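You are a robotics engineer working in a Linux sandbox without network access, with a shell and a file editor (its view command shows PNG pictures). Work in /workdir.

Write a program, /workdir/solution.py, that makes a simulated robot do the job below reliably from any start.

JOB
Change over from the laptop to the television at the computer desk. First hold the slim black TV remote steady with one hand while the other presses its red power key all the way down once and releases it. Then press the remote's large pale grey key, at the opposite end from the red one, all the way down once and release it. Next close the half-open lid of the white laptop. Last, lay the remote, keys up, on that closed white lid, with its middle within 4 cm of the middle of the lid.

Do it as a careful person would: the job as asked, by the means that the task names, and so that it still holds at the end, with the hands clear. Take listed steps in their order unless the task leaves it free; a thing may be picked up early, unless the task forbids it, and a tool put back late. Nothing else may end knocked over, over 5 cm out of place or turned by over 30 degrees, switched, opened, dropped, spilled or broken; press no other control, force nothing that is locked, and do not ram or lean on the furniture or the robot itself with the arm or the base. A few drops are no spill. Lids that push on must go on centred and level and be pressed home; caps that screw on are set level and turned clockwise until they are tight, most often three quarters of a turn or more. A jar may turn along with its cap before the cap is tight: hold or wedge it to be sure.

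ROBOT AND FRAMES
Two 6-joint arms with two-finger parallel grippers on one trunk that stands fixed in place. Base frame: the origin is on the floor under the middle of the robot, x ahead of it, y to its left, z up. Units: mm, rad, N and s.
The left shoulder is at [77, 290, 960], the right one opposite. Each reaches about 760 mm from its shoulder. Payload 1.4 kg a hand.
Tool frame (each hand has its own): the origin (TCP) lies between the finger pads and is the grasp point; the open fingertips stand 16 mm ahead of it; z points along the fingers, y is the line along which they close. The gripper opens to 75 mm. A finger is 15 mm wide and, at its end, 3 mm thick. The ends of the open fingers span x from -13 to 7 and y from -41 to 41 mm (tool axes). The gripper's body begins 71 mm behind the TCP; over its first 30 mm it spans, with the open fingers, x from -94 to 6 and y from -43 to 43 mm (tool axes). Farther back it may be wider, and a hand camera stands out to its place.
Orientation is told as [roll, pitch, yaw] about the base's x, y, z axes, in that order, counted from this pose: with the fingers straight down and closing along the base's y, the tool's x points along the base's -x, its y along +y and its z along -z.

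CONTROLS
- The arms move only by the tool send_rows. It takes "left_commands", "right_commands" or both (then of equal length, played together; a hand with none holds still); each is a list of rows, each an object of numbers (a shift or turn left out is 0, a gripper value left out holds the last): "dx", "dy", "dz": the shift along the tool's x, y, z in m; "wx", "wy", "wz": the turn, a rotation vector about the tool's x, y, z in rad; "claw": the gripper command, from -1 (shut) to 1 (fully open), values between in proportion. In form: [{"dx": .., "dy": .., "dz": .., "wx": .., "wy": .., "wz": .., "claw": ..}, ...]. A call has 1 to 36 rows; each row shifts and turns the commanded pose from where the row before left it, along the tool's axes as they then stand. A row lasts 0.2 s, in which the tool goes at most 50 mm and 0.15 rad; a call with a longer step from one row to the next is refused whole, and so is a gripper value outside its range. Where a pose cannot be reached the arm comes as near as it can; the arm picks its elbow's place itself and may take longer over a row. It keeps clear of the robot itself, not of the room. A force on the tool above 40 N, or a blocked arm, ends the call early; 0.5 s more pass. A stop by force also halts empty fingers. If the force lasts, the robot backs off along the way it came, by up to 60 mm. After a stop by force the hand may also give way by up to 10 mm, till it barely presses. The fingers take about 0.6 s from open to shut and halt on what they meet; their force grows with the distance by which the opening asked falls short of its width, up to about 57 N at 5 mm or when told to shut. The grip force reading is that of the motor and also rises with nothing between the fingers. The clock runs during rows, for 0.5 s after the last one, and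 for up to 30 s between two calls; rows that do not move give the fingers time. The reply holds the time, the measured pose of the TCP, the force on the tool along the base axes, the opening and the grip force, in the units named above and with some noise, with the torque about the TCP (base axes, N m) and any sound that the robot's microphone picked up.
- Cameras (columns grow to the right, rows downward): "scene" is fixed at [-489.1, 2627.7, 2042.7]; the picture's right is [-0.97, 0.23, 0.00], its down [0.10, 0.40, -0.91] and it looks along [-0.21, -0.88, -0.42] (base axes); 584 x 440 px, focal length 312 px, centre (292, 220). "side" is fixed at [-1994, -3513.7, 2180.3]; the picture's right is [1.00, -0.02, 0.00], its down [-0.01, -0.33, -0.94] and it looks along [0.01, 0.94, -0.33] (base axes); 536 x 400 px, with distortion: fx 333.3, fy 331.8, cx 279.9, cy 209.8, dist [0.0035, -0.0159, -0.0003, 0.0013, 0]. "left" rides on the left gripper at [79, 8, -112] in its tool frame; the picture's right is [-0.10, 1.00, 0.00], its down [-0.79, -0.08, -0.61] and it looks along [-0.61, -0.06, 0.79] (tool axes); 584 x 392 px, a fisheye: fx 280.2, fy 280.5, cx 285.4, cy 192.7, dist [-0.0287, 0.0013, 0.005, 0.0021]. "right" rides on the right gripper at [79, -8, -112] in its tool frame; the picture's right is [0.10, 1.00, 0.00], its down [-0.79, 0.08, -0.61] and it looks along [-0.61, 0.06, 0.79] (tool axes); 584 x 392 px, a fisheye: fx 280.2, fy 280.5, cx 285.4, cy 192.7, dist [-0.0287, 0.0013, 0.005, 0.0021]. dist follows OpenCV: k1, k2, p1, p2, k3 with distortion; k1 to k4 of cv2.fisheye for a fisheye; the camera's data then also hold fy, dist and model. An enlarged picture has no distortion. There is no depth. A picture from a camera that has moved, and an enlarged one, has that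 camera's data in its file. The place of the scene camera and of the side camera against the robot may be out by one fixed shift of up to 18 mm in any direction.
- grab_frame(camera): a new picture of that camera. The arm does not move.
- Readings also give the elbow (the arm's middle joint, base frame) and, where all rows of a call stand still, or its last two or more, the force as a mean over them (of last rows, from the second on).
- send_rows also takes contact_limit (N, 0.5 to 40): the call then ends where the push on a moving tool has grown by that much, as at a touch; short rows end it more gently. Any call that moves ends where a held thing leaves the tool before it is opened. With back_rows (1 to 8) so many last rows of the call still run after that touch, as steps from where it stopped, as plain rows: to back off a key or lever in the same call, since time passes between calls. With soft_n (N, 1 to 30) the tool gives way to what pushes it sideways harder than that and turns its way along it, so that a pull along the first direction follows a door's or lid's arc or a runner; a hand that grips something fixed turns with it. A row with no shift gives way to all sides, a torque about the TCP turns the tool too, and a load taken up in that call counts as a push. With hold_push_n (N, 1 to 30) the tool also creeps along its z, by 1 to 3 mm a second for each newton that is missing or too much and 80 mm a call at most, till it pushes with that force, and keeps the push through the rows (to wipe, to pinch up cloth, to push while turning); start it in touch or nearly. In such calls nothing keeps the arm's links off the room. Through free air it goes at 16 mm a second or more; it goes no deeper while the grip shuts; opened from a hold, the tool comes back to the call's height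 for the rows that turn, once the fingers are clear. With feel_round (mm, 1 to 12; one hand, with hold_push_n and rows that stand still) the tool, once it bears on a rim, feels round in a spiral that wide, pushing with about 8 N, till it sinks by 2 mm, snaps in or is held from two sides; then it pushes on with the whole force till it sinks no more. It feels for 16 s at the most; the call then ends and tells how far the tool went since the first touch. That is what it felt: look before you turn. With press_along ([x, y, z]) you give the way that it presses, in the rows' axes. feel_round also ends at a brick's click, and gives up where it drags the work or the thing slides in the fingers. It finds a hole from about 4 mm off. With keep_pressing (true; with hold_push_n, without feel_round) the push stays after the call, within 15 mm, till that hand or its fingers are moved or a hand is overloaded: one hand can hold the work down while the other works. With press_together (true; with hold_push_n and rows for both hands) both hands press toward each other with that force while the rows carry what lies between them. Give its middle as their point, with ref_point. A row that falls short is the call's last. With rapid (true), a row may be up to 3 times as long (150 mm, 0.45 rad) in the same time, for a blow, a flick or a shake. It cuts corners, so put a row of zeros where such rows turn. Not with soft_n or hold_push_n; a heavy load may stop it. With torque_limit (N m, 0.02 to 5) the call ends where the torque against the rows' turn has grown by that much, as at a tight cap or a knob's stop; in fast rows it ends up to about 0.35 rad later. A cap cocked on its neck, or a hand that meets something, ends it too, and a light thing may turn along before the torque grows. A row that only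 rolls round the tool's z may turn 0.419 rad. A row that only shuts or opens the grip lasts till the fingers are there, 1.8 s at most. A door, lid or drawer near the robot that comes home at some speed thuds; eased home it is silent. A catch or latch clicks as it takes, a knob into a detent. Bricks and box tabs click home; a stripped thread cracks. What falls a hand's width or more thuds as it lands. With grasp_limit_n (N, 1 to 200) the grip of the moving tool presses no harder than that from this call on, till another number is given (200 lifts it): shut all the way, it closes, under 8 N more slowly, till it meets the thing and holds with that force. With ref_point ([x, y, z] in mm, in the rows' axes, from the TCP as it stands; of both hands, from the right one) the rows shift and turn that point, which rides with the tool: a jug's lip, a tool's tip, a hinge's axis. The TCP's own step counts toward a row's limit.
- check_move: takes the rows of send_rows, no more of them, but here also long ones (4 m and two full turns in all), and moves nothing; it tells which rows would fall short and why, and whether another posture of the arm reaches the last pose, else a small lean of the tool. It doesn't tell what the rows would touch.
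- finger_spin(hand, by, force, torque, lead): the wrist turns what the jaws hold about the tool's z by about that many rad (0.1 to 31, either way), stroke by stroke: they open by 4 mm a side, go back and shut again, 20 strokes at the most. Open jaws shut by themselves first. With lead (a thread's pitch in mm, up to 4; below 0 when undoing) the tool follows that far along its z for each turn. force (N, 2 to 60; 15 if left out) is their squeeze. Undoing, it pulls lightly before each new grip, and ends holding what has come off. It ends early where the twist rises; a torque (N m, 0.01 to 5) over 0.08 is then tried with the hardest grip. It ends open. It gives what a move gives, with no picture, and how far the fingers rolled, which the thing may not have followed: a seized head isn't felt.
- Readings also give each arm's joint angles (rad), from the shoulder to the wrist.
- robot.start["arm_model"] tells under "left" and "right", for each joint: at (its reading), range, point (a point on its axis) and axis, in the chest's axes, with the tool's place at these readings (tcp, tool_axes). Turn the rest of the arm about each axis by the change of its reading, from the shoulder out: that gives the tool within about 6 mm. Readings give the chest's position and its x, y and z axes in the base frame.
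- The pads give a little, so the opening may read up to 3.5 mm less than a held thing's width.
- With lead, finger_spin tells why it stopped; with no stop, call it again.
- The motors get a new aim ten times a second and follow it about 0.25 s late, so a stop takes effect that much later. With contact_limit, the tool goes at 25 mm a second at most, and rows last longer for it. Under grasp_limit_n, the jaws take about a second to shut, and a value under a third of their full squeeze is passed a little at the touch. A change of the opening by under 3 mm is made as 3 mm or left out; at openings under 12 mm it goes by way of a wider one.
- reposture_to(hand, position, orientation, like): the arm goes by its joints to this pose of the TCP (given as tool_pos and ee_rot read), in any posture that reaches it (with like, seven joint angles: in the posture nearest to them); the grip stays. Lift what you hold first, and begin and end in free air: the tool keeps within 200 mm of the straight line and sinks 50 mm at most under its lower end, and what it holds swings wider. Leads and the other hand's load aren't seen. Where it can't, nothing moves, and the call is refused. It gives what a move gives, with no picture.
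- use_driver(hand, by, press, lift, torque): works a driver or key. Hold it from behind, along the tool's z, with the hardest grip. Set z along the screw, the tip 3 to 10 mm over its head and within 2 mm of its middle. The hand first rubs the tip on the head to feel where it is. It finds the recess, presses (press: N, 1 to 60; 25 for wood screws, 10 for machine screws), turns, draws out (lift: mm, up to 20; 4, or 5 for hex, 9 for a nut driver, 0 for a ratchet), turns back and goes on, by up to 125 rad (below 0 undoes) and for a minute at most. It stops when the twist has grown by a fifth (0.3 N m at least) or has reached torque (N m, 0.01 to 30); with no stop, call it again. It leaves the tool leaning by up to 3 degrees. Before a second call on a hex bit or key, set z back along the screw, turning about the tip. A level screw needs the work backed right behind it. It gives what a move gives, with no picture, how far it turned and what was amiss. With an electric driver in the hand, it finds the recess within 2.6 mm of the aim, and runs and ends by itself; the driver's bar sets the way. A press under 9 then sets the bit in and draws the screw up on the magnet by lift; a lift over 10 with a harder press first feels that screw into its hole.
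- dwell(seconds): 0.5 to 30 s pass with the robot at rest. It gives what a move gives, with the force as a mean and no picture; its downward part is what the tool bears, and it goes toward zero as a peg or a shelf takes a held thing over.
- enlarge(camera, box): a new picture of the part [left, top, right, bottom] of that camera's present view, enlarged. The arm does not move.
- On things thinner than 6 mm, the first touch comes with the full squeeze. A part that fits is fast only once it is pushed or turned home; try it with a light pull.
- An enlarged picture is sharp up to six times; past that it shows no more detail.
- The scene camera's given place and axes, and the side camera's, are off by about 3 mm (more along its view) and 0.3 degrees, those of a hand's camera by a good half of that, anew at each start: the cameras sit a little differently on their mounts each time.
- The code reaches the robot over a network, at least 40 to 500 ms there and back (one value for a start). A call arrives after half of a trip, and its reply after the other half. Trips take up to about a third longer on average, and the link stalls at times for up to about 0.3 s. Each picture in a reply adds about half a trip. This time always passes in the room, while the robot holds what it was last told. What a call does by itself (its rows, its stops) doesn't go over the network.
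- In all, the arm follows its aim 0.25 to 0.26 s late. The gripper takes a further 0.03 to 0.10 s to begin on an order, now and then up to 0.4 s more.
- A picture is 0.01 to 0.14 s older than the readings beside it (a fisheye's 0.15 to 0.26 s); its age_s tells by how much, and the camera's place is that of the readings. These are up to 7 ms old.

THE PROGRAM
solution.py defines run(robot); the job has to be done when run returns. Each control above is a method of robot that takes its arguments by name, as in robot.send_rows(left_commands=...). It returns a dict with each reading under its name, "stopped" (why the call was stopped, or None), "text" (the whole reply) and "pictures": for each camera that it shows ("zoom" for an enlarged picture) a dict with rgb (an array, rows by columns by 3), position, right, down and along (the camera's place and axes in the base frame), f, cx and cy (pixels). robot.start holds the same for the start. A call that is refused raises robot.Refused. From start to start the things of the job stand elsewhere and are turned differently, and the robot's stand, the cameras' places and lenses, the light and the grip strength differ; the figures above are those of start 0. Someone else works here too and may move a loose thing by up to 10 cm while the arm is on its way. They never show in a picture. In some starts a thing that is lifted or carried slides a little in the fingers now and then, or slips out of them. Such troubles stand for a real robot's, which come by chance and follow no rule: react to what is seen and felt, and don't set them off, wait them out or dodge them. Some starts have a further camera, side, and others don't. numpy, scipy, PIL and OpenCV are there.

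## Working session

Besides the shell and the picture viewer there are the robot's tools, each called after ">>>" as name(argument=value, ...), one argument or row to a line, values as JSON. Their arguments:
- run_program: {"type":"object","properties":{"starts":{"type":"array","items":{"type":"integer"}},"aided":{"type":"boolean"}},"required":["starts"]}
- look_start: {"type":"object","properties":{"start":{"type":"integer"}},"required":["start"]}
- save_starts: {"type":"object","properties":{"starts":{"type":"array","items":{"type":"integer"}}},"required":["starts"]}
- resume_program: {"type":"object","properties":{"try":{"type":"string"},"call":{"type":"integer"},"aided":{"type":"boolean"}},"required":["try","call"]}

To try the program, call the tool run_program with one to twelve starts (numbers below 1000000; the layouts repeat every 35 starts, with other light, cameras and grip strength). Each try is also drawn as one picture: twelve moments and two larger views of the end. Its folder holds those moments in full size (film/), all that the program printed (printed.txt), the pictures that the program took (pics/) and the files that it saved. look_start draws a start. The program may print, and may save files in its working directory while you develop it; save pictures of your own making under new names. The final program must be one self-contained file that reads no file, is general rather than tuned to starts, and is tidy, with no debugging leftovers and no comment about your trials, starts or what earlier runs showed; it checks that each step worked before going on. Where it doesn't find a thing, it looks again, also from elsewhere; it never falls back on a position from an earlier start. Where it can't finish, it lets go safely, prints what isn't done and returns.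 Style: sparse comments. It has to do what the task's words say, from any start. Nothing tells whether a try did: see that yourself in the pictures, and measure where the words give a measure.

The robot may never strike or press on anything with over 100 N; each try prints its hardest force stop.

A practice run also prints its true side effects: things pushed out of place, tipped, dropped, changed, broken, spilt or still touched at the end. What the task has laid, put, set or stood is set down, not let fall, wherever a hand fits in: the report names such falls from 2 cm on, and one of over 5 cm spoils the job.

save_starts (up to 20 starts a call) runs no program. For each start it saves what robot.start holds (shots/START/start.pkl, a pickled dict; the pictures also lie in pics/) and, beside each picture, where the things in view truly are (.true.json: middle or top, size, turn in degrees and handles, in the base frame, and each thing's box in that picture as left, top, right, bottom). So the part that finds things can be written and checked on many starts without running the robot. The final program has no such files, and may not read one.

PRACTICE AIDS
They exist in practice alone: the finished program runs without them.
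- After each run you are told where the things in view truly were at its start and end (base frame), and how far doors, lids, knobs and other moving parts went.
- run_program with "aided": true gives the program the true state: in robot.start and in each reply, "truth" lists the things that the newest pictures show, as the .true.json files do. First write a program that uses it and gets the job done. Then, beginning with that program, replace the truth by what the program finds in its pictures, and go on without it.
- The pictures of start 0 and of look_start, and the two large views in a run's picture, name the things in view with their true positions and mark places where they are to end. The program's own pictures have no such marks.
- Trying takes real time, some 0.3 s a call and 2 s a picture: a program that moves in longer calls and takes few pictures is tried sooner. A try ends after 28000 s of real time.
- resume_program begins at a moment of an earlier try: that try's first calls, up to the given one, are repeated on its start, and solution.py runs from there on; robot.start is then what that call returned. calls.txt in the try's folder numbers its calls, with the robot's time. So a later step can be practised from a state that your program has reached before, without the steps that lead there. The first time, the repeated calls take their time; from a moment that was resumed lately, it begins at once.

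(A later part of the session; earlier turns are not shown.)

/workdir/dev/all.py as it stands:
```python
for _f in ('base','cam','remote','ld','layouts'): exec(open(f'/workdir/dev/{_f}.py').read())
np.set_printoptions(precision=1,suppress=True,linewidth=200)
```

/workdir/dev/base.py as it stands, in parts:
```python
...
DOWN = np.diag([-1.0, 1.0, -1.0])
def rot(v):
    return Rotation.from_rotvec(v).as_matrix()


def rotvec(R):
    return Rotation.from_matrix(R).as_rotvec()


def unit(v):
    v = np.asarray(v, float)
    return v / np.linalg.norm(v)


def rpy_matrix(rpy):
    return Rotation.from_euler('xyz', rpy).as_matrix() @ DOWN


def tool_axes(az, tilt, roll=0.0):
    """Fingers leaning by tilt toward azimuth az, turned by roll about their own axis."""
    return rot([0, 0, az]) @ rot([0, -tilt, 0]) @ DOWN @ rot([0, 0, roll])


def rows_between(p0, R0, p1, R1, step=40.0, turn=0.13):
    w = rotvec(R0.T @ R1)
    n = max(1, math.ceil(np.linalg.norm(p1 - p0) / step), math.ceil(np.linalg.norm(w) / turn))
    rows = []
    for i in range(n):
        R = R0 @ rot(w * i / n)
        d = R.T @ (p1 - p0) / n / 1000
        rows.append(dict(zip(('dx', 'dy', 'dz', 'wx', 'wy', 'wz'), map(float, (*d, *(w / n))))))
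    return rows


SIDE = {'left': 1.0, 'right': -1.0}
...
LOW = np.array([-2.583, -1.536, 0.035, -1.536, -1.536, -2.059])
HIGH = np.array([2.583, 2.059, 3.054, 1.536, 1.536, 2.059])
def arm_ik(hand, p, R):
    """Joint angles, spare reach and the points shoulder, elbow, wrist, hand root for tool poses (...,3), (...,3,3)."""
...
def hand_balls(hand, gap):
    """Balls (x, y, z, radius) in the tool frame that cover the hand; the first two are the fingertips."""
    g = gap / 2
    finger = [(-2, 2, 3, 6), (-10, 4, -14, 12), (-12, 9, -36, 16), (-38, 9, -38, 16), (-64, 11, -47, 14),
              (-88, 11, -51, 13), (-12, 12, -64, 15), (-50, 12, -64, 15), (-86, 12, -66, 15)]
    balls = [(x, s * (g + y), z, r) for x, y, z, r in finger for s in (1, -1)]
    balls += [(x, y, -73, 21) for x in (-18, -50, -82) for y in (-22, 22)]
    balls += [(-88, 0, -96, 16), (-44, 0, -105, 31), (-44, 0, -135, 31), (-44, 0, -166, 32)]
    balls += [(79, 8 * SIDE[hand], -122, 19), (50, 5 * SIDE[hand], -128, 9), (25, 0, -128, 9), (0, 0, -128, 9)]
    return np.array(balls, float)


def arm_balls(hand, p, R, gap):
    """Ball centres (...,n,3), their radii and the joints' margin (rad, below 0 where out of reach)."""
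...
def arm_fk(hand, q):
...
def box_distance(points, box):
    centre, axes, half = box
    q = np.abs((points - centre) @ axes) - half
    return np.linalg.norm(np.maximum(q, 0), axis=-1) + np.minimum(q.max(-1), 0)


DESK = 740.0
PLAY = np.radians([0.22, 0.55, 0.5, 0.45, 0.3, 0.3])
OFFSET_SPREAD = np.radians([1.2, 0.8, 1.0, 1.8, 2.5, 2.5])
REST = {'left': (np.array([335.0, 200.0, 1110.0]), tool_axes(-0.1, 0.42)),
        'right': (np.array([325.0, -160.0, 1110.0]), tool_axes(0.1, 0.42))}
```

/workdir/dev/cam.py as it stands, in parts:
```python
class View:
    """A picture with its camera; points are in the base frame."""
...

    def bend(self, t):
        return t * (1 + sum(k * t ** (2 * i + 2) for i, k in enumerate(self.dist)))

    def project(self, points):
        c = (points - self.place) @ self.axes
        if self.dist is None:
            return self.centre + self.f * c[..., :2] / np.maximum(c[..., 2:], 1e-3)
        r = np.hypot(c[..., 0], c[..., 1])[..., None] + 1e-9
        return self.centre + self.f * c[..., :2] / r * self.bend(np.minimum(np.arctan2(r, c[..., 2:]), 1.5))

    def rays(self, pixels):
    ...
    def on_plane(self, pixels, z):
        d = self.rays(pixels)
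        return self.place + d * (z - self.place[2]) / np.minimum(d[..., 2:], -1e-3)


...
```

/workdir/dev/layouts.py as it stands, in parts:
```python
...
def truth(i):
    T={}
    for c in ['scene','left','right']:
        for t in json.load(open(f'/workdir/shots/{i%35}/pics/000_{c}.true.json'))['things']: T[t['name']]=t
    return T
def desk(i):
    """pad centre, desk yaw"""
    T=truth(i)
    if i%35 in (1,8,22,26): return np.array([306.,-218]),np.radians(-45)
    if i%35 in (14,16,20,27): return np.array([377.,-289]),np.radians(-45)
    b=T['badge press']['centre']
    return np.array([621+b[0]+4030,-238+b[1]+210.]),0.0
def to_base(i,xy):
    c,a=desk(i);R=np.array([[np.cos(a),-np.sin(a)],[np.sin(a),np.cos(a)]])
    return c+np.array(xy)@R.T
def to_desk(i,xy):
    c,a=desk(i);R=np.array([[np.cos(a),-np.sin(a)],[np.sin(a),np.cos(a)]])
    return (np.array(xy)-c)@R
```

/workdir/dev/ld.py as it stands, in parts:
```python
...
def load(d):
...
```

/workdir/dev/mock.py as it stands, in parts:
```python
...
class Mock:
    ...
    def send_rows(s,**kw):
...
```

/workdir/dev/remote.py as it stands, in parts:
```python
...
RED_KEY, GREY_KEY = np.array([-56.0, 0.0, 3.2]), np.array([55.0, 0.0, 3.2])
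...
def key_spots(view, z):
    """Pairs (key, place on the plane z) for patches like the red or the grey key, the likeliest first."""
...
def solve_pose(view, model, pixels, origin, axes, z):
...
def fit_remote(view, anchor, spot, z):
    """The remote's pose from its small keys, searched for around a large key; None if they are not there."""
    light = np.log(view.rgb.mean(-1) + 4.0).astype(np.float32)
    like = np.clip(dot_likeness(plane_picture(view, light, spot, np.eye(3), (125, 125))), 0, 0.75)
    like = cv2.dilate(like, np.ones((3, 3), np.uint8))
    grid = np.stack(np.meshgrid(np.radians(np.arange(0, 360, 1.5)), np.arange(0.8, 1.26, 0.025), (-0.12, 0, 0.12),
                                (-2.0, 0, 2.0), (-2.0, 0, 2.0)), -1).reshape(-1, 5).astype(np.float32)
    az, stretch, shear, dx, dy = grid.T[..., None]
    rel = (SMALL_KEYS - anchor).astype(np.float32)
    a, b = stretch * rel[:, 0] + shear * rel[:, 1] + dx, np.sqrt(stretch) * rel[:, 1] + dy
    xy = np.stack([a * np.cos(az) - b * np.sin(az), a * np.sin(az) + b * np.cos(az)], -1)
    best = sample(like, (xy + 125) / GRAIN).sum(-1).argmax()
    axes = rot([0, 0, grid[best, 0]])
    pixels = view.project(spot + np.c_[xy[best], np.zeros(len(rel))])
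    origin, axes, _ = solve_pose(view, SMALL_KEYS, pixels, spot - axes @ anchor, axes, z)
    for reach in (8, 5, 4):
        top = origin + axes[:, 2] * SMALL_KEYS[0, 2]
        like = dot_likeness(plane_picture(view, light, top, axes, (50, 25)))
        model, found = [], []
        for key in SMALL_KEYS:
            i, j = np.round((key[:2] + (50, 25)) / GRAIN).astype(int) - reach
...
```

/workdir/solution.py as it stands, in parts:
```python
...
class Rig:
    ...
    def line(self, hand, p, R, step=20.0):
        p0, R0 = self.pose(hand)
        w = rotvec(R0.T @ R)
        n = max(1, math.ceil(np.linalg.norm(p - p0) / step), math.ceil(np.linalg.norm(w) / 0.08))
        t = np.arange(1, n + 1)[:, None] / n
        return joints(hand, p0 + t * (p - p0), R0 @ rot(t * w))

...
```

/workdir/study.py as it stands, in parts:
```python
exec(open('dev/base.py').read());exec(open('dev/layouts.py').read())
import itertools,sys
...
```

>>> run_program(
  starts=[19],
  aided=true,
)

```text
start 19: the program crashed; ended at 66 s after 45 calls; force stops 0; side effects: none; picture: runs/011_start19/film.png
truly, at the start (base frame, mm): tv remote middle [399.0, -95.0, 751.0], turned 88.0 degrees; badge press middle [-4130.0, -160.0, 895.0], turned 90.0 degrees; tv remote power key middle [343.0, -93.0, 760.0], slid to -0.0 (shut 0.0, open 2.0); tv remote source key middle [454.0, -97.0, 760.0], slid to -0.0 (shut 0.0, open 2.0); white laptop lid middle [538.0, 179.0, 823.0], turned to 44.7 degrees (shut 0.0, open 110.0); white laptop middle [508.0, 183.0, 745.0], turned -88.0 degrees; computer mouse middle [530.0, -250.0, 760.0], turned 0.0 degrees; earbud case middle [410.0, 440.0, 760.0], turned -70.0 degrees; cracker middle [464.0, 450.0, 765.0], turned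 -74.0 degrees; cracker middle [464.0, 450.0, 757.0], turned -76.0 degrees; grey mouse pad middle [521.0, -188.0, 741.0], turned -3.0 degrees; cracker middle [464.0, 450.0, 748.0], turned -78.0 degrees; cracker tray middle [463.0, 455.0, 752.0], turned -78.0 degrees
truly, at the end (base frame, mm): tv remote middle [402.0, -91.0, 751.0], turned 90.0 degrees; badge press middle [-4130.0, -160.0, 895.0], turned 90.0 degrees; tv remote power key middle [346.0, -91.0, 760.0], slid to -0.0 (shut 0.0, open 2.0); tv remote source key middle [457.0, -92.0, 760.0], slid to -0.0 (shut 0.0, open 2.0); white laptop lid middle [538.0, 179.0, 823.0], turned to 44.7 degrees (shut 0.0, open 110.0); white laptop middle [508.0, 183.0, 745.0], turned -88.0 degrees; grey mouse pad middle [522.0, -187.0, 741.0], turned -3.0 degrees; computer mouse middle [530.0, -249.0, 760.0], turned 0.0 degrees; clear sports bottle middle [639.0, -141.0, 856.0], turned 0.0 degrees; black bottle cap middle [639.0, -141.0, 981.0], turned 0.0 degrees; black charger middle [713.0, -110.0, 756.0], turned 10.0 degrees; earbud case middle [410.0, 440.0, 760.0], turned -70.0 degrees; tied charging lead middle [786.0, -50.0, 751.0], turned 86.0 degrees; monitor middle [759.0, 188.0, 943.0], turned -88.0 degrees
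truly, parts that move: tv remote power key slides from 0 (shut) to 2 (open) mm: -0 at the start, -0 to -0 on the way, -0 at the end; tv remote source key slides from 0 (shut) to 2 (open) mm: -0 at the start, -0 to 2 on the way, -0 at the end; white laptop lid turns from 0 (shut) to 110 (open) degrees: 44.7 at the start, 44.7 to 44.7 on the way, 44.7 at the end; monitor power key slides from 0 (shut) to 2 (open) mm: -0 at the start, -0 to -0 on the way, -0 at the end
.1  0.1 -0.1 -0.8  1.   2. ]
right seen (array([402.8, -91.2, 760.4]), np.float64(-2.1), array([ 0.2, -0.4]), False) off [-0.  -0.4 -0.3 -0.4  0.3 -0.6 -0.9  0.3 -0.2 -1.3  1.7  0.8]
miss 3.0972201500357985
right seen (array([402.9, -90.6, 760.3]), np.float64(-1.8), array([ 0.2, -0.5]), False) off [-0.  -0.4 -0.3 -0.4  0.4 -0.7 -1.1  0.4 -0.2 -1.4  1.7  0.6]
miss 1.4503897098172067
right seen (array([402.7, -90.7, 759.7]), np.float64(-1.8), array([ 0.3, -0.4]), False) off [-0.1 -0.4 -0.3 -0.4  0.4 -0.8 -1.2  0.4 -0.2 -1.4  1.7  0.6]
hover tip [ 1.  -0.6 17.2] F [-0.6, -0.1, 2.2] [-0.0, -0.0] None []
8 tip [ 1.5 -0.4  9.7] F [0.4, -0.1, 2.1] [-0.0, -0.0] None []
4 tip [1.2 0.  8.8] F [0.7, -0.2, 2.6] [-0.0, 0.6] None []
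2 tip [1.1 0.1 7.6] F [-0.5, -1.5, 2.5] [-0.0, 2.0] None ['heard: click']
0 tip [1.3 0.4 7.4] F [1.7, -0.5, 6.5] [-0.0, 2.0] None []
-2 tip [1.4 0.6 7.2] F [0.5, 0.7, 2.9] [-0.0, 2.0] None []
-4 tip [1.8 0.6 6.8] F [-1.8, -1.7, 6.8] [-0.0, 2.0] None []
push tip [2.1 0.8 6.7] F [0.3, -1.0, 7.3] [-0.0, 2.0] None []
push tip [2.3 0.9 6.4] F [-1.0, -1.8, 11.4] [-0.0, 2.0] None []
push tip [2.6 1.4 6.2] F [0.1, -1.1, 12.9] [-0.0, 2.0] None []
push tip [2.8 1.9 5.9] F [-1.3, -1.5, 14.3] [-0.0, 2.0] None []
push tip [3.2 2.4 5.7] F [-0.6, -1.5, 16.0] [-0.0, 2.0] None []
push tip [3.6 2.9 5.6] F [-1.8, -3.6, 18.1] [-0.0, 2.0] None []
push tip [3.9 3.3 5.3] F [-0.5, -1.3, 19.2] [-0.0, 2.0] None []
push tip [4.3 3.8 4.9] F [-5.2, -4.2, 20.2] [-0.0, 2.0] None []
up tip [-7.5 -0.8 23.9] F [-0.3, -0.2, -2.4] [-0.0, -0.0] None ['heard: click, click']
right seen (array([405.1, -89.8, 761. ]), np.float64(-1.1), array([ 0.2, -0.4]), False) off [ 0.1 -0.4 -0.4 -0.5  0.2 -0.3 -1.   0.2  0.  -1.4  1.5  1.4]
miss 5.487775035858867
right seen (array([405.5, -90.6, 759.9]), np.float64(-1.6), array([0.1, 0. ]), False) off [ 0.1 -0.4 -0.4 -0.5  0.3 -0.3 -1.   0.2  0.1 -1.4  1.5  1.5]
miss 5.384417533555873
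right seen None off [ 0.1 -0.4 -0.4 -0.5  0.3 -0.3 -1.   0.2  0.1 -1.4  1.5  1.5]
Traceback (most recent call last):
  File "solution.py", line 546, in run
    _run(lg)
    ~~~~^^^^
  File "solution.py", line 507, in run
    s=rig.see_remote(h);st(h,s);o,A,_=s
                                ^^^^^
TypeError: cannot unpack non-iterable NoneType object
```

```bash
cd /workdir; ls runs/011_start19/pics/*.png; cat > dev/mont.py <<'E'
import sys,cv2,numpy as np
fs=sys.argv[2:];n=int(sys.argv[1]);w=min(584,1750//n)
ims=[]
for f in fs:
    im=cv2.imread(f);im=cv2.resize(im,(w,int(w*im.shape[0]/im.shape[1])),interpolation=cv2.INTER_AREA)
    cv2.putText(im,f.split('/')[-1][:-4],(4,16),0,0.55,(0,255,0),2);ims.append(im)
rows=[]
for i in range(0,len(ims),n):
    r=ims[i:i+n];h=max(x.shape[0] for x in r)
    r=[cv2.copyMakeBorder(x,0,h-x.shape[0],0,0,0) for x in r]+[np.zeros((h,w,3),np.uint8)]*(n-len(r))
    rows.append(np.hstack(r))
cv2.imwrite('/workdir/tmp/m.png',np.vstack(rows))
E
python3 dev/mont.py 4 $(ls runs/011_start19/pics/*zoom.png | tail -5 | head -2) $(ls runs/011_start19/pics/*zoom.png | tail -2)
```

```text
runs/011_start19/pics/000_left.png
runs/011_start19/pics/000_right.png
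runs/011_start19/pics/000_scene.png
runs/011_start19/pics/000_side.png
runs/011_start19/pics/007_left.png
runs/011_start19/pics/008_zoom.png
runs/011_start19/pics/009_right.png
runs/011_start19/pics/010_zoom.png
runs/011_start19/pics/013_zoom.png
runs/011_start19/pics/019_zoom.png
runs/011_start19/pics/021_zoom.png
runs/011_start19/pics/040_zoom.png
runs/011_start19/pics/044_zoom.png
runs/011_start19/pics/050_zoom.png
runs/011_start19/pics/056_zoom.png
```

View /workdir/tmp/m.png

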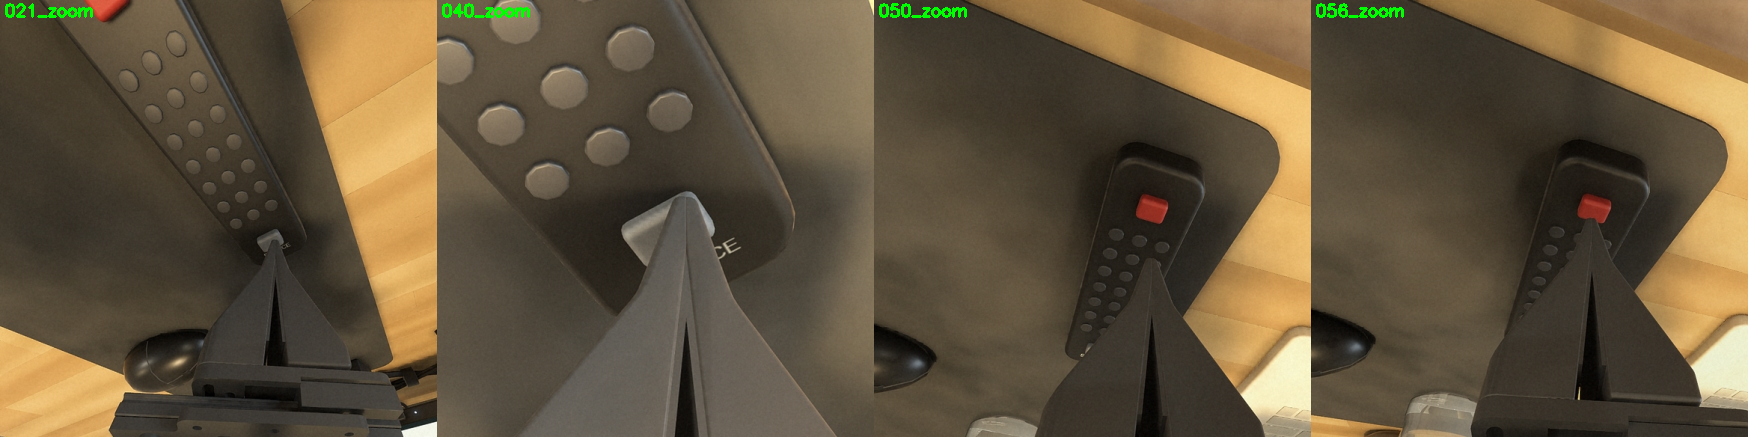

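```bash
cd /workdir; cat > t.py <<'E'
exec(open('dev/all.py').read())
L=load('runs/011_start19');last=None
for n,kw,r in L:
    if n=='note':continue
    if 'right_tool_pos' in r: last=r
    if n=='enlarge' and kw['camera']=='right':
        f=r['pics']['zoom']['file'];v=View(pic(r['pics']['zoom']))
        p,R=np.array(last['right_tool_pos']),rpy_matrix(last['right_ee_rot'])
        fit=None
        for k,s in key_spots(v,762)[:4]:
            fit=fit or fit_remote(v,k,s,760)
        print(f[-12:],kw['box'],fit and (R.T@(fit[0]+fit[1]@GREY_KEY-p),R.T@fit[1][:,2]*100,fit[2]))
        if '021' in f: k21=(R.T@(fit[0]-p),R.T@fit[1],p,R)
        if '040' in f:
            # tip ray
            d=R.T@v.rays(np.array([(684-437)/437*584,193/437*584]));c=R.T@(v.place-p)
            for z in (6,10,14,16,18): print(z,c+d*(z-c[2])/d[2])
            o=k21[2]+k21[3]@k21[0];A=k21[3]@k21[1]
            px=np.array([(564-437,87),(630-437,48),(501-437,124),(607-437,146),(670-437,111),(547-437,180)])/437*584
            print((v.on_plane(px,o[2])-o)@A)
            M=np.array([(22.8,0,0),(22.8,11,0),(22.8,-11,0),(34.8,0,0),(34.8,11,0),(34.8,-11,0)])
            o2,A2,m=solve_pose(v,M,px,o,A,o[2]);print(m,'key in tool',R.T@(o2+A2@[55,0,1.2]-p),R.T@A2[:,2]*100)
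            n_=R.T@A2[:,2];k=R.T@(o2+A2@[55,0,1.2]-p);t=(k-c)@n_/(d@n_);print('tip',c+t*d)
E
python3 t.py
```

```text
010_zoom.png [261, 0, 379, 118] (array([ 20.1,  31.7, 375.7]), array([-41.1,   3.9, -91.1]), 21)
013_zoom.png [127, 0, 377, 250] (array([15.9, -2.9, 71.4]), array([-13.9,  13.9, -98.1]), 18)
019_zoom.png [108, 0, 388, 280] (array([ 8.3, -7.1, 45.3]), array([-15.1,  14.4, -97.8]), 20)
021_zoom.png [96, 0, 414, 318] (array([ 2.7, -2.4, 22.6]), array([-14.7,  14. , -97.9]), 20)
040_zoom.png [212, 94, 342, 224] None
6 [14.8 -1.1  6. ]
10 [12.6 -0.9 10. ]
14 [10.5 -0.6 14. ]
16 [ 9.4 -0.5 16. ]
18 [ 8.3 -0.4 18. ]
[[24.1  4.9  0.4]
 [23.6 15.7  0.7]
 [24.5 -5.9  0.1]
 [35.6  5.1  0.6]
 [35.2 15.9  0.9]
 [36.1 -5.6  0.2]]
[0. 0. 0. 0. 0. 0.] key in tool [ 1.7 -2.1 15.1] [-12.4  18.2 -97.5]
tip [10.3 -0.6 14.3]
044_zoom.png [150, 15, 370, 235] (array([-90.6, -22.3, 100.5]), array([-22.2,  -1.8, -97.5]), 17)
050_zoom.png [139, 24, 377, 262] (array([-94. , -24.8,  74.4]), array([-22.1,  -1.1, -97.5]), 15)
056_zoom.png [127, 36, 383, 292] None
```

```bash
cd /workdir; cat > t.py <<'E'
exec(open('dev/all.py').read())
np.set_printoptions(precision=0)
for i in range(35):
    T=truth(i);c,a=desk(i);r=T['tv remote'];l=T['white laptop'];lid=T['white laptop lid']
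    h=np.radians(r['yaw']-90);A=rot([0,0,h])
    pts=np.array(r['centre'])+np.array([(x,y,0) for x in np.linspace(-73,73,15) for y in(-19,19)])@A.T
    dm=box_distance(pts,(np.r_[to_base(i,[9,-62]),751],rot([0,0,a]),np.array([30,50,18]))).min()
    Rl=rot([0,0,np.radians(l['yaw'])]);dl=box_distance(pts,(np.r_[l['centre'][:2],751],Rl,np.array([156,102.5,5]))).min()
    f=np.array(l['centre'][:2])-lid['pivot'][:2];
    print(i,'mat',c,round(np.degrees(a)),'rem',np.array(r['centre'][:2]),to_desk(i,r['centre'][:2]),round(r['yaw']-90),'mouse',round(dm),'lap',round(dl),'| lap',np.array(l['centre'][:2]),to_desk(i,l['centre'][:2]),'opens to',round(np.degrees(np.arctan2(f[1],f[0]))),lid['now'])
E
python3 t.py
```

```text
0 mat [ 621. -238.] 0 rem [ 459. -150.] [-162.   88.] -37 mouse 101 lap 20 | lap [485.  94.] [-136.  332.] opens to -174 44.7
1 mat [ 306. -218.] -45 rem [ 341. -153.] [-21.  71.] -10 mouse 49 lap 149 | lap [497. 101.] [-91. 361.] opens to -123 44.7
2 mat [ 621. -238.] 0 rem [ 608. -164.] [-13.  74.] -34 mouse 29 lap 73 | lap [540. 121.] [-81. 359.] opens to -174 44.7
3 mat [ 671. -238.] 0 rem [ 562. -156.] [-109.   82.] 12 mouse 91 lap 51 | lap [579.  99.] [-92. 337.] opens to 139 44.7
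4 mat [ 621. -188.] 0 rem [ 482. -177.] [-139.   11.] -30 mouse 45 lap 146 | lap [533. 183.] [-88. 371.] opens to -177 44.7
5 mat [ 671. -238.] 0 rem [ 607. -172.] [-64.  66.] 16 mouse 68 lap 220 | lap [603. 189.] [-68. 427.] opens to -90 44.7
6 mat [ 621. -288.] 0 rem [ 588. -196.] [-33.  92.] 4 mouse 86 lap 58 | lap [520.  62.] [-101.  350.] opens to -21 44.7
7 mat [ 671. -138.] 0 rem [ 533. -132.] [-138.    6.] -5 mouse 46 lap 153 | lap [571. 224.] [-100.  362.] opens to 146 44.7
8 mat [ 306. -218.] -45 rem [296. -87.] [-100.   86.] -72 mouse 52 lap 95 | lap [498. 132.] [-112.  383.] opens to -52 44.7
9 mat [721. -88.] 0 rem [ 611. -117.] [-110.  -29.] -54 mouse 31 lap 135 | lap [612. 196.] [-109.  284.] opens to -83 44.7
10 mat [ 671. -138.] 0 rem [550. -82.] [-121.   56.] 48 mouse 101 lap 119 | lap [576. 208.] [-95. 346.] opens to -94 44.7
11 mat [ 621. -238.] 0 rem [ 548. -157.] [-73.  81.] 6 mouse 79 lap 65 | lap [543.  99.] [-78. 337.] opens to 16 44.7
12 mat [ 721. -188.] 0 rem [ 620. -111.] [-101.   77.] 26 mouse 96 lap 76 | lap [623. 131.] [-98. 319.] opens to -56 44.7
13 mat [ 571. -238.] 0 rem [ 497. -179.] [-74.  59.] -74 mouse 16 lap 38 | lap [531.  87.] [-40. 325.] opens to -9 44.7
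14 mat [ 377. -289.] -45 rem [ 381. -207.] [-55.  61.] -18 mouse 61 lap 180 | lap [593.  36.] [-77. 383.] opens to 58 44.7
15 mat [ 671. -238.] 0 rem [ 544. -168.] [-127.   70.] 43 mouse 113 lap 91 | lap [537. 142.] [-134.  380.] opens to 1 44.7
16 mat [ 377. -289.] -45 rem [ 379. -211.] [-54.  57.] -25 mouse 57 lap 139 | lap [556.   6.] [-82. 335.] opens to 49 44.7
17 mat [ 671. -138.] 0 rem [ 540. -153.] [-131.  -15.] 26 mouse 38 lap 206 | lap [586. 222.] [-85. 360.] opens to -107 44.7
18 mat [ 671. -238.] 0 rem [ 563. -187.] [-108.   51.] 4 mouse 51 lap 108 | lap [534.  96.] [-137.  334.] opens to 3 44.6
19 mat [ 521. -188.] 0 rem [399. -95.] [-122.   93.] -2 mouse 88 lap 100 | lap [508. 183.] [-13. 371.] opens to -178 44.7
20 mat [ 377. -289.] -45 rem [ 331. -143.] [-136.   71.] -16 mouse 109 lap 134 | lap [578.  24.] [-79. 363.] opens to 34 44.7
21 mat [ 621. -238.] 0 rem [ 548. -179.] [-73.  59.] -2 mouse 49 lap 83 | lap [509. 103.] [-112.  341.] opens to 162 44.7
22 mat [ 306. -218.] -45 rem [ 301. -145.] [-55.  48.] -45 mouse 41 lap 168 | lap [465. 108.] [-118.  343.] opens to -137 44.7
23 mat [ 621. -238.] 0 rem [ 545. -145.] [-76.  93.] -29 mouse 53 lap 45 | lap [559. 115.] [-62. 353.] opens to -175 44.7
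24 mat [ 621. -188.] 0 rem [ 508. -135.] [-113.   53.] 10 mouse 61 lap 77 | lap [523. 153.] [-98. 341.] opens to -131 44.7
25 mat [ 621. -188.] 0 rem [ 500. -155.] [-121.   33.] 32 mouse 72 lap 96 | lap [504. 176.] [-117.  364.] opens to 162 44.7
26 mat [ 306. -218.] -45 rem [ 292. -101.] [-93.  73.] -45 mouse 66 lap 200 | lap [536. 120.] [-76. 402.] opens to -141 44.7
27 mat [ 377. -289.] -45 rem [ 373. -114.] [-127.  121.] -43 mouse 121 lap 126 | lap [576.  38.] [-91. 372.] opens to -135 44.7
28 mat [ 571. -188.] 0 rem [ 502. -113.] [-69.  75.] 33 mouse 80 lap 53 | lap [481. 157.] [-90. 345.] opens to 176 44.7
29 mat [ 571. -238.] 0 rem [ 418. -117.] [-153.  121.] -5 mouse 124 lap 60 | lap [481. 134.] [-90. 372.] opens to -171 44.7
30 mat [ 621. -188.] 0 rem [ 540. -102.] [-81.  86.] 2 mouse 81 lap 82 | lap [550. 157.] [-71. 345.] opens to 3 44.7
31 mat [ 621. -238.] 0 rem [ 514. -140.] [-107.   98.] 4 mouse 97 lap 103 | lap [516. 139.] [-105.  377.] opens to -175 44.7
32 mat [ 621. -188.] 0 rem [ 489. -131.] [-132.   57.] -20 mouse 55 lap 72 | lap [512. 154.] [-109.  342.] opens to 22 44.7
33 mat [ 571. -238.] 0 rem [ 480. -212.] [-91.  26.] -63 mouse 20 lap 87 | lap [501. 105.] [-70. 343.] opens to -179 44.7
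34 mat [ 571. -238.] 0 rem [ 457. -160.] [-114.   78.] -43 mouse 59 lap 57 | lap [542. 103.] [-29. 341.] opens to -7 44.7
```

```bash
cd /workdir
python3 - <<'E'
s=open('dev/base.py').read()
s=s.replace("finger = [(-2, 2, 3, 6), (-10, 4, -14, 12),","finger = [(0, 1, 9, 7), (-6, 4, -10, 12),")
a=s.index("REST = {")
s=s[:a]+'''TIP = np.array([0.0, 0.0, 16.0])
UP = np.array([0.0, 0.0, 1.0])
REST = {'left': (np.array([290.0, 330.0, 1110.0]), tool_axes(0.1, 0.25)),
        'right': (np.array([290.0, -330.0, 1110.0]), tool_axes(-0.1, 0.25))}
'''
s=s.replace('''def tool_axes(az, tilt, roll=0.0):
    """Fingers leaning by tilt toward azimuth az, turned by roll about their own axis."""
    return rot([0, 0, az]) @ rot([0, -tilt, 0]) @ DOWN @ rot([0, 0, roll])
''','''def turned(angle, axis=2):
    """Rotation matrices (...,3,3) about a base axis."""
    angle = np.asarray(angle, float)
    return rot(angle.reshape(-1, 1) * np.eye(3)[axis]).reshape(angle.shape + (3, 3))


def heading(axes):
    return np.arctan2(axes[..., 1, 0], axes[..., 0, 0])


def wrap(angle):
    return (angle + np.pi) % (2 * np.pi) - np.pi


def grid(*values):
    """The columns of all combinations of the values."""
    return [column.ravel() for column in np.meshgrid(*values, indexing='ij')]


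def tool_axes(az, tilt, roll=0.0):
    """Fingers leaning by tilt toward azimuth az, turned by roll about their own axis."""
    return turned(az) @ turned(-np.asarray(tilt), 1) @ DOWN @ turned(roll)
''')
open('dev/base.py','w').write(s)
E
cat > dev/rig.py <<'E'


class Unfinished(Exception):
    pass


def joints(hand, p, R):
    return arm_ik(hand, p, R)[0]


def other(hand):
    return 'left' if hand == 'right' else 'right'


def find_route(start, goal, room_at, scale, detours):
    """Four way points from start to goal with room all along; less of it will do near the two ends."""
    ends = room_at(np.array([start, goal]))
    t = np.linspace(0, 1, 13)[1:, None]

    def spare(routes):
        states = (routes[:, :-1, None] + t * np.diff(routes, axis=1)[:, :, None]).reshape(len(routes), -1, len(start))
        need = [end - 4 + 0.1 * np.linalg.norm((states - state) * scale, axis=-1) for end, state in zip(ends, (start, goal))]
        return (room_at(states) - np.minimum(np.minimum(*need), 35.0)).min(-1)

    best = np.linspace(start, goal, 4)
    room = spare(best[None])[0]
    for trial in range(14):
        if room >= 0:
            break
        via = detours(start + np.sort(RNG.uniform(0, 1, (40, 2, 1)), axis=1) * (goal - start), trial)
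        routes = np.concatenate([np.tile(start, (40, 1, 1)), via, np.tile(goal, (40, 1, 1))], 1)
        rooms = spare(routes)
        i = np.argmax(np.minimum(rooms, 0) * 50 - np.linalg.norm(np.diff(routes, axis=1) * scale, axis=-1).sum(1))
        if rooms[i] > room:
            best, room = routes[i], rooms[i]
    if room < -15:
        return None
    steps = [2 + int(np.linalg.norm((b - a) * scale) / 22) for a, b in zip(best[:-1], best[1:])]
    return np.concatenate([np.linspace(a, b, n)[1:] for a, b, n in zip(best[:-1], best[1:], steps)])


class Rig:
    """Both arms, moved in true coordinates: the read joints plus offsets learnt from looks at the remote."""

    def __init__(self, robot):
        self.robot, self.reading = robot, robot.start
        self.state = np.zeros(15)
        self.cover = np.diag(np.r_[np.tile(OFFSET_SPREAD, 2), 1e3, 1e3, 3.0] ** 2)
        self.slack = {hand: np.zeros(6) for hand in SIDE}
        self.boxes = {'trunk': (np.array([0, 0, 480.0]), np.eye(3), np.array([105, 340, 480.0])),
                      'neck': (np.array([0, 0, 1300.0]), np.eye(3), np.array([70, 70, 400.0])),
                      'desk': (np.array([0, 0, 0.0]), np.eye(3), np.array([2e3, 2e3, MAT_TOP]))}
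        self.lens = {}
        for hand in SIDE:
            p, R = arm_fk(hand, self.read_joints(hand))
            self.lens[hand] = View(robot.start['pictures'][hand]).moved(-R.T @ p, R.T)

    def offsets(self, hand):
        return self.state[:6] if hand == 'left' else self.state[6:12]

    def read_joints(self, hand):
        return joints(hand, np.array(self.reading[hand + '_tool_pos']), rpy_matrix(self.reading[hand + '_ee_rot']))

    def pose(self, hand):
        return arm_fk(hand, self.read_joints(hand) + self.offsets(hand))

    def tip(self, hand):
        p, R = self.pose(hand)
        return p + R @ TIP

    def gap(self, hand):
        return self.reading[hand + '_finger_gap']

    def send(self, hand, rows, **options):
        for i in range(0, len(rows), 36):
            self.reading = self.robot.send_rows(**{hand + '_commands': rows[i:i + 36]}, **options)
            if self.reading['stopped']:
                self.slack[hand] = np.zeros(6)
                return False
        return True

    def clicks(self):
        return sum(line.count('click') for line in self.reading['text'].split('\n') if line.startswith('heard'))

    def follow(self, hand, path, step=45.0):
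        """Runs through true joint angles; each joint's aim leads by the play of its friction."""
        now = self.read_joints(hand)
        aim, lead, rows = now + self.slack[hand], self.slack[hand], []
        for q in np.atleast_2d(path) - self.offsets(hand):
            moving = np.abs(q - now) > 0.2 * PLAY
            lead, now = np.where(moving, PLAY * np.sign(q - now), lead), np.where(moving, q, now)
            rows += rows_between(*arm_fk(hand, aim), *arm_fk(hand, now + lead), step)
            aim = now + lead
        if not self.send(hand, rows + [{}]):
            return False
        self.slack[hand] = aim - self.read_joints(hand)
        return True

    def glide(self, hand, p, R, step=15.0):
        """Straight toward a pose, by step mm a row."""
        p0, R0 = self.pose(hand)
        w = rotvec(R0.T @ R)
        n = max(1, math.ceil(np.linalg.norm(p - p0) / step), math.ceil(np.linalg.norm(w) / 0.08))
        t = np.arange(1, n + 1)[:, None] / n
        return self.follow(hand, joints(hand, p0 + t * (p - p0), R0 @ rot(t * w)))

    def move(self, hand, p, R, within=3.0, step=15.0):
        """Straight to a pose, with corrections; gives the distance that is left."""
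        for _ in range(4):
            done = self.glide(hand, p, R, step)
            miss = np.linalg.norm(self.pose(hand)[0] - p)
            if miss < within or miss > 15 or not done:
                break
        return miss

    def rise(self, hand, by):
        p, R = self.pose(hand)
        heights = [h for h in np.linspace(by, 0, 5) if arm_balls(hand, p + h * UP, R, 0)[2] > 0.02]
        self.glide(hand, p + max(heights, default=by / 2) * UP, R)

    def clearance(self, hand, p, R, gap, touch=(), partner=True):
        """Free room (mm) round the arm at tool poses; the fingertips may meet the things named in touch."""
        centres, radii, margin = arm_balls(hand, p, R, gap)
        room = np.where(margin > 0, 10 + 250 * margin, -100.0)
        for name, box in self.boxes.items():
            apart = box_distance(centres, box) - radii
            if name in touch:
                apart[..., :4], apart[..., 4:18] = np.inf, apart[..., 4:18] * 2.5
            room = np.minimum(room, apart[..., :-3 if name == 'trunk' else None].min(-1))
        if partner:
            theirs, their_radii, _ = arm_balls(other(hand), *self.pose(other(hand)), self.gap(other(hand)))
            apart = cdist(centres.reshape(-1, 3), theirs) - their_radii
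            room = np.minimum(room, (apart.min(-1).reshape(centres.shape[:-1]) - radii).min(-1))
        return room

    def travel(self, hand, p, R):
        """To a pose through free air, round the known things."""
        high = joints(hand, *REST[hand])

        def detours(via, trial):
            via = via + RNG.uniform(0, 1, (len(via), 2, 1)) * (high - via) + RNG.normal(0, 0.03 * trial, via.shape)
            return np.clip(via, LOW + 0.1, HIGH - 0.1)

        path = find_route(self.read_joints(hand) + self.offsets(hand), joints(hand, p, R),
                          lambda q: self.clearance(hand, *arm_fk(hand, q), self.gap(hand)), LEVER, detours)
        if path is None:
            raise Unfinished('there is no free way for the %s arm' % hand)
        if not self.follow(hand, path) or np.linalg.norm(self.pose(hand)[0] - p) > 35:
            raise Unfinished('the %s arm was stopped on its way' % hand)

    def fingers(self, hand, gap, **options):
        self.send(hand, [{'claw': float(np.clip(gap / 37.5 - 1, -1, 1))}, {}, {}], **options)
        return self.gap(hand)

    def in_sight(self, hand, p, R, points):
        """The share of the points that the hand's camera sees past its shut fingers, at tool poses."""
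        uv = self.lens[hand].project((points - p[..., None, :]) @ R)
        u, v = np.moveaxis(np.abs(uv - self.lens[hand].project(TIP) * (1, 0)), -1, 0)
        return ((uv[..., 1] > 8) & (u < 230) & (v < np.minimum(145 + 1.5 * u, 280))).mean(-1)

    def placed(self, hand, pic):
        """The view of a picture just taken, with its camera where it truly is."""
        (p0, R0), (p1, R1) = arm_fk(hand, self.read_joints(hand)), self.pose(hand)
        return View(pic).moved(p1 - R1 @ R0.T @ p0, R1 @ R0.T)

    def look(self, hand):
        return self.placed(hand, self.robot.grab_frame(camera=hand)['pictures'][hand])

    def zoom(self, hand, points):
        """An enlarged view of the given places."""
        view = self.lens[hand].moved(*self.pose(hand))
        height, width = view.rgb.shape[:2]
        uv = np.clip(view.project(np.asarray(points)), 0, (width, height))
        half = int(np.clip(np.ptp(uv, axis=0).max() / 2, 45, 130))
        u, v = np.clip((uv.min(0) + uv.max(0)) / 2, half, (width - half, height - half)).astype(int).tolist()
        return self.placed(hand, self.robot.enlarge(camera=hand, box=[u - half, v - half, u + half, v + half])['pictures']['zoom'])

    def expect_remote(self, origin, axes):
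        self.state[12:] = origin[0], origin[1], heading(axes)
        self.cover[12:, :] = self.cover[:, 12:] = 0
        self.cover[12:, 12:] = np.diag([300.0 ** 2, 300.0 ** 2, 1.0])

    def learn(self, hand, view, origin, axes, top):
        """Kalman step on the joint offsets and on the place of the remote, which lies level at a known height."""
        q = self.read_joints(hand) + self.offsets(hand)
        p, R = arm_fk(hand, q)
        P, A = arm_fk(hand, q + 1e-5 * np.eye(6))
        spin = rotvec(A @ R.T) / 1e-5
        H = np.zeros((6, 15))
        H[:, slice(0, 6) if hand == 'left' else slice(6, 12)] = -np.r_[((P - p) / 1e-5 + np.cross(spin, origin - p)).T, spin.T]
        H[0, 12] = H[1, 13] = H[5, 14] = 1
        sight = view.place - origin
        slant = 0.006 + 0.002 / max(np.hypot(*unit(sight)[:2]), 0.15)
        shift = 1.2 + np.linalg.norm(sight) / 250
        noise = np.diag(np.array([shift, shift, shift, slant, slant, 0.006]) ** 2)
        for _ in range(2):
            miss = np.r_[origin - np.r_[self.state[12:14], top], rotvec(axes @ turned(-self.state[14]))]
            S = H @ self.cover @ H.T + noise
            if miss @ np.linalg.solve(S, miss) < 30 and abs(miss[5]) < 0.3:
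                self.state += self.cover @ H.T @ np.linalg.solve(S, miss)
                self.cover -= self.cover @ H.T @ np.linalg.solve(S, H @ self.cover)
                break
            self.expect_remote(origin, axes)
        p1, R1 = self.pose(hand)
        return p1 + R1 @ R.T @ (origin - p), R1 @ R.T @ axes
E
python3 - <<'E'
s=open('/workdir/dev/base.py').read()
s=s.replace("DESK = 740.0\n","DESK, MAT_TOP = 740.0, 742.0\nRNG = np.random.default_rng(0)\nLEVER = np.array([400.0, 400.0, 350.0, 240.0, 190.0, 170.0])\n")
s=s.replace("def rows_between(p0, R0, p1, R1, step=40.0, turn=0.13):","def rows_between(p0, R0, p1, R1, step, turn=0.14):")
open('/workdir/dev/base.py','w').write(s)
s=open('/workdir/dev/cam.py').read()
s=s.replace('''    def bend(self, t):''','''    def moved(self, shift, turn):
        view = copy.copy(self)
        view.place, view.axes = shift + turn @ self.place, turn @ self.axes
        return view

    def bend(self, t):''')
open('/workdir/dev/cam.py','w').write(s)
s=open('/workdir/dev/remote.py').read()
s=s.replace('''    grid = np.stack(np.meshgrid(np.radians(np.arange(0, 360, 1.5)), np.arange(0.8, 1.26, 0.025), (-0.12, 0, 0.12),
                                (-2.0, 0, 2.0), (-2.0, 0, 2.0)), -1).reshape(-1, 5).astype(np.float32)
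    az, stretch, shear, dx, dy = grid.T[..., None]
''','''    az, stretch, shear, dx, dy = np.float32(grid(np.radians(np.arange(0, 360, 1.5)), np.arange(0.8, 1.26, 0.025),
                                                 (-0.12, 0, 0.12), (-2.0, 0, 2.0), (-2.0, 0, 2.0)))[..., None]
''').replace("axes = rot([0, 0, grid[best, 0]])","axes = turned(az[best, 0])")
open('/workdir/dev/remote.py','w').write(s)
E
grep -n "return origin, axes, int" -B6 dev/remote.py
```

```text
88-            return None
89-        origin, axes, miss = solve_pose(view, np.array(model), view.project(np.array(found)), origin, axes, z)
90-    off_spot = np.linalg.norm(view.on_plane(view.project(origin + axes @ anchor), spot[2]) - spot)
91-    beside = np.abs(np.array(model)[miss < 0.6, 0] - anchor[0]) < 25
92-    if len(beside) < 9 or (anchor is GREY_KEY and beside.sum() < 2) or off_spot > 5 or axes[2, 2] < 0.95 or abs(origin[2] - z) > 60:
93-        return None
94:    return origin, axes, int((miss < 0.6).sum()), np.median(miss)
```

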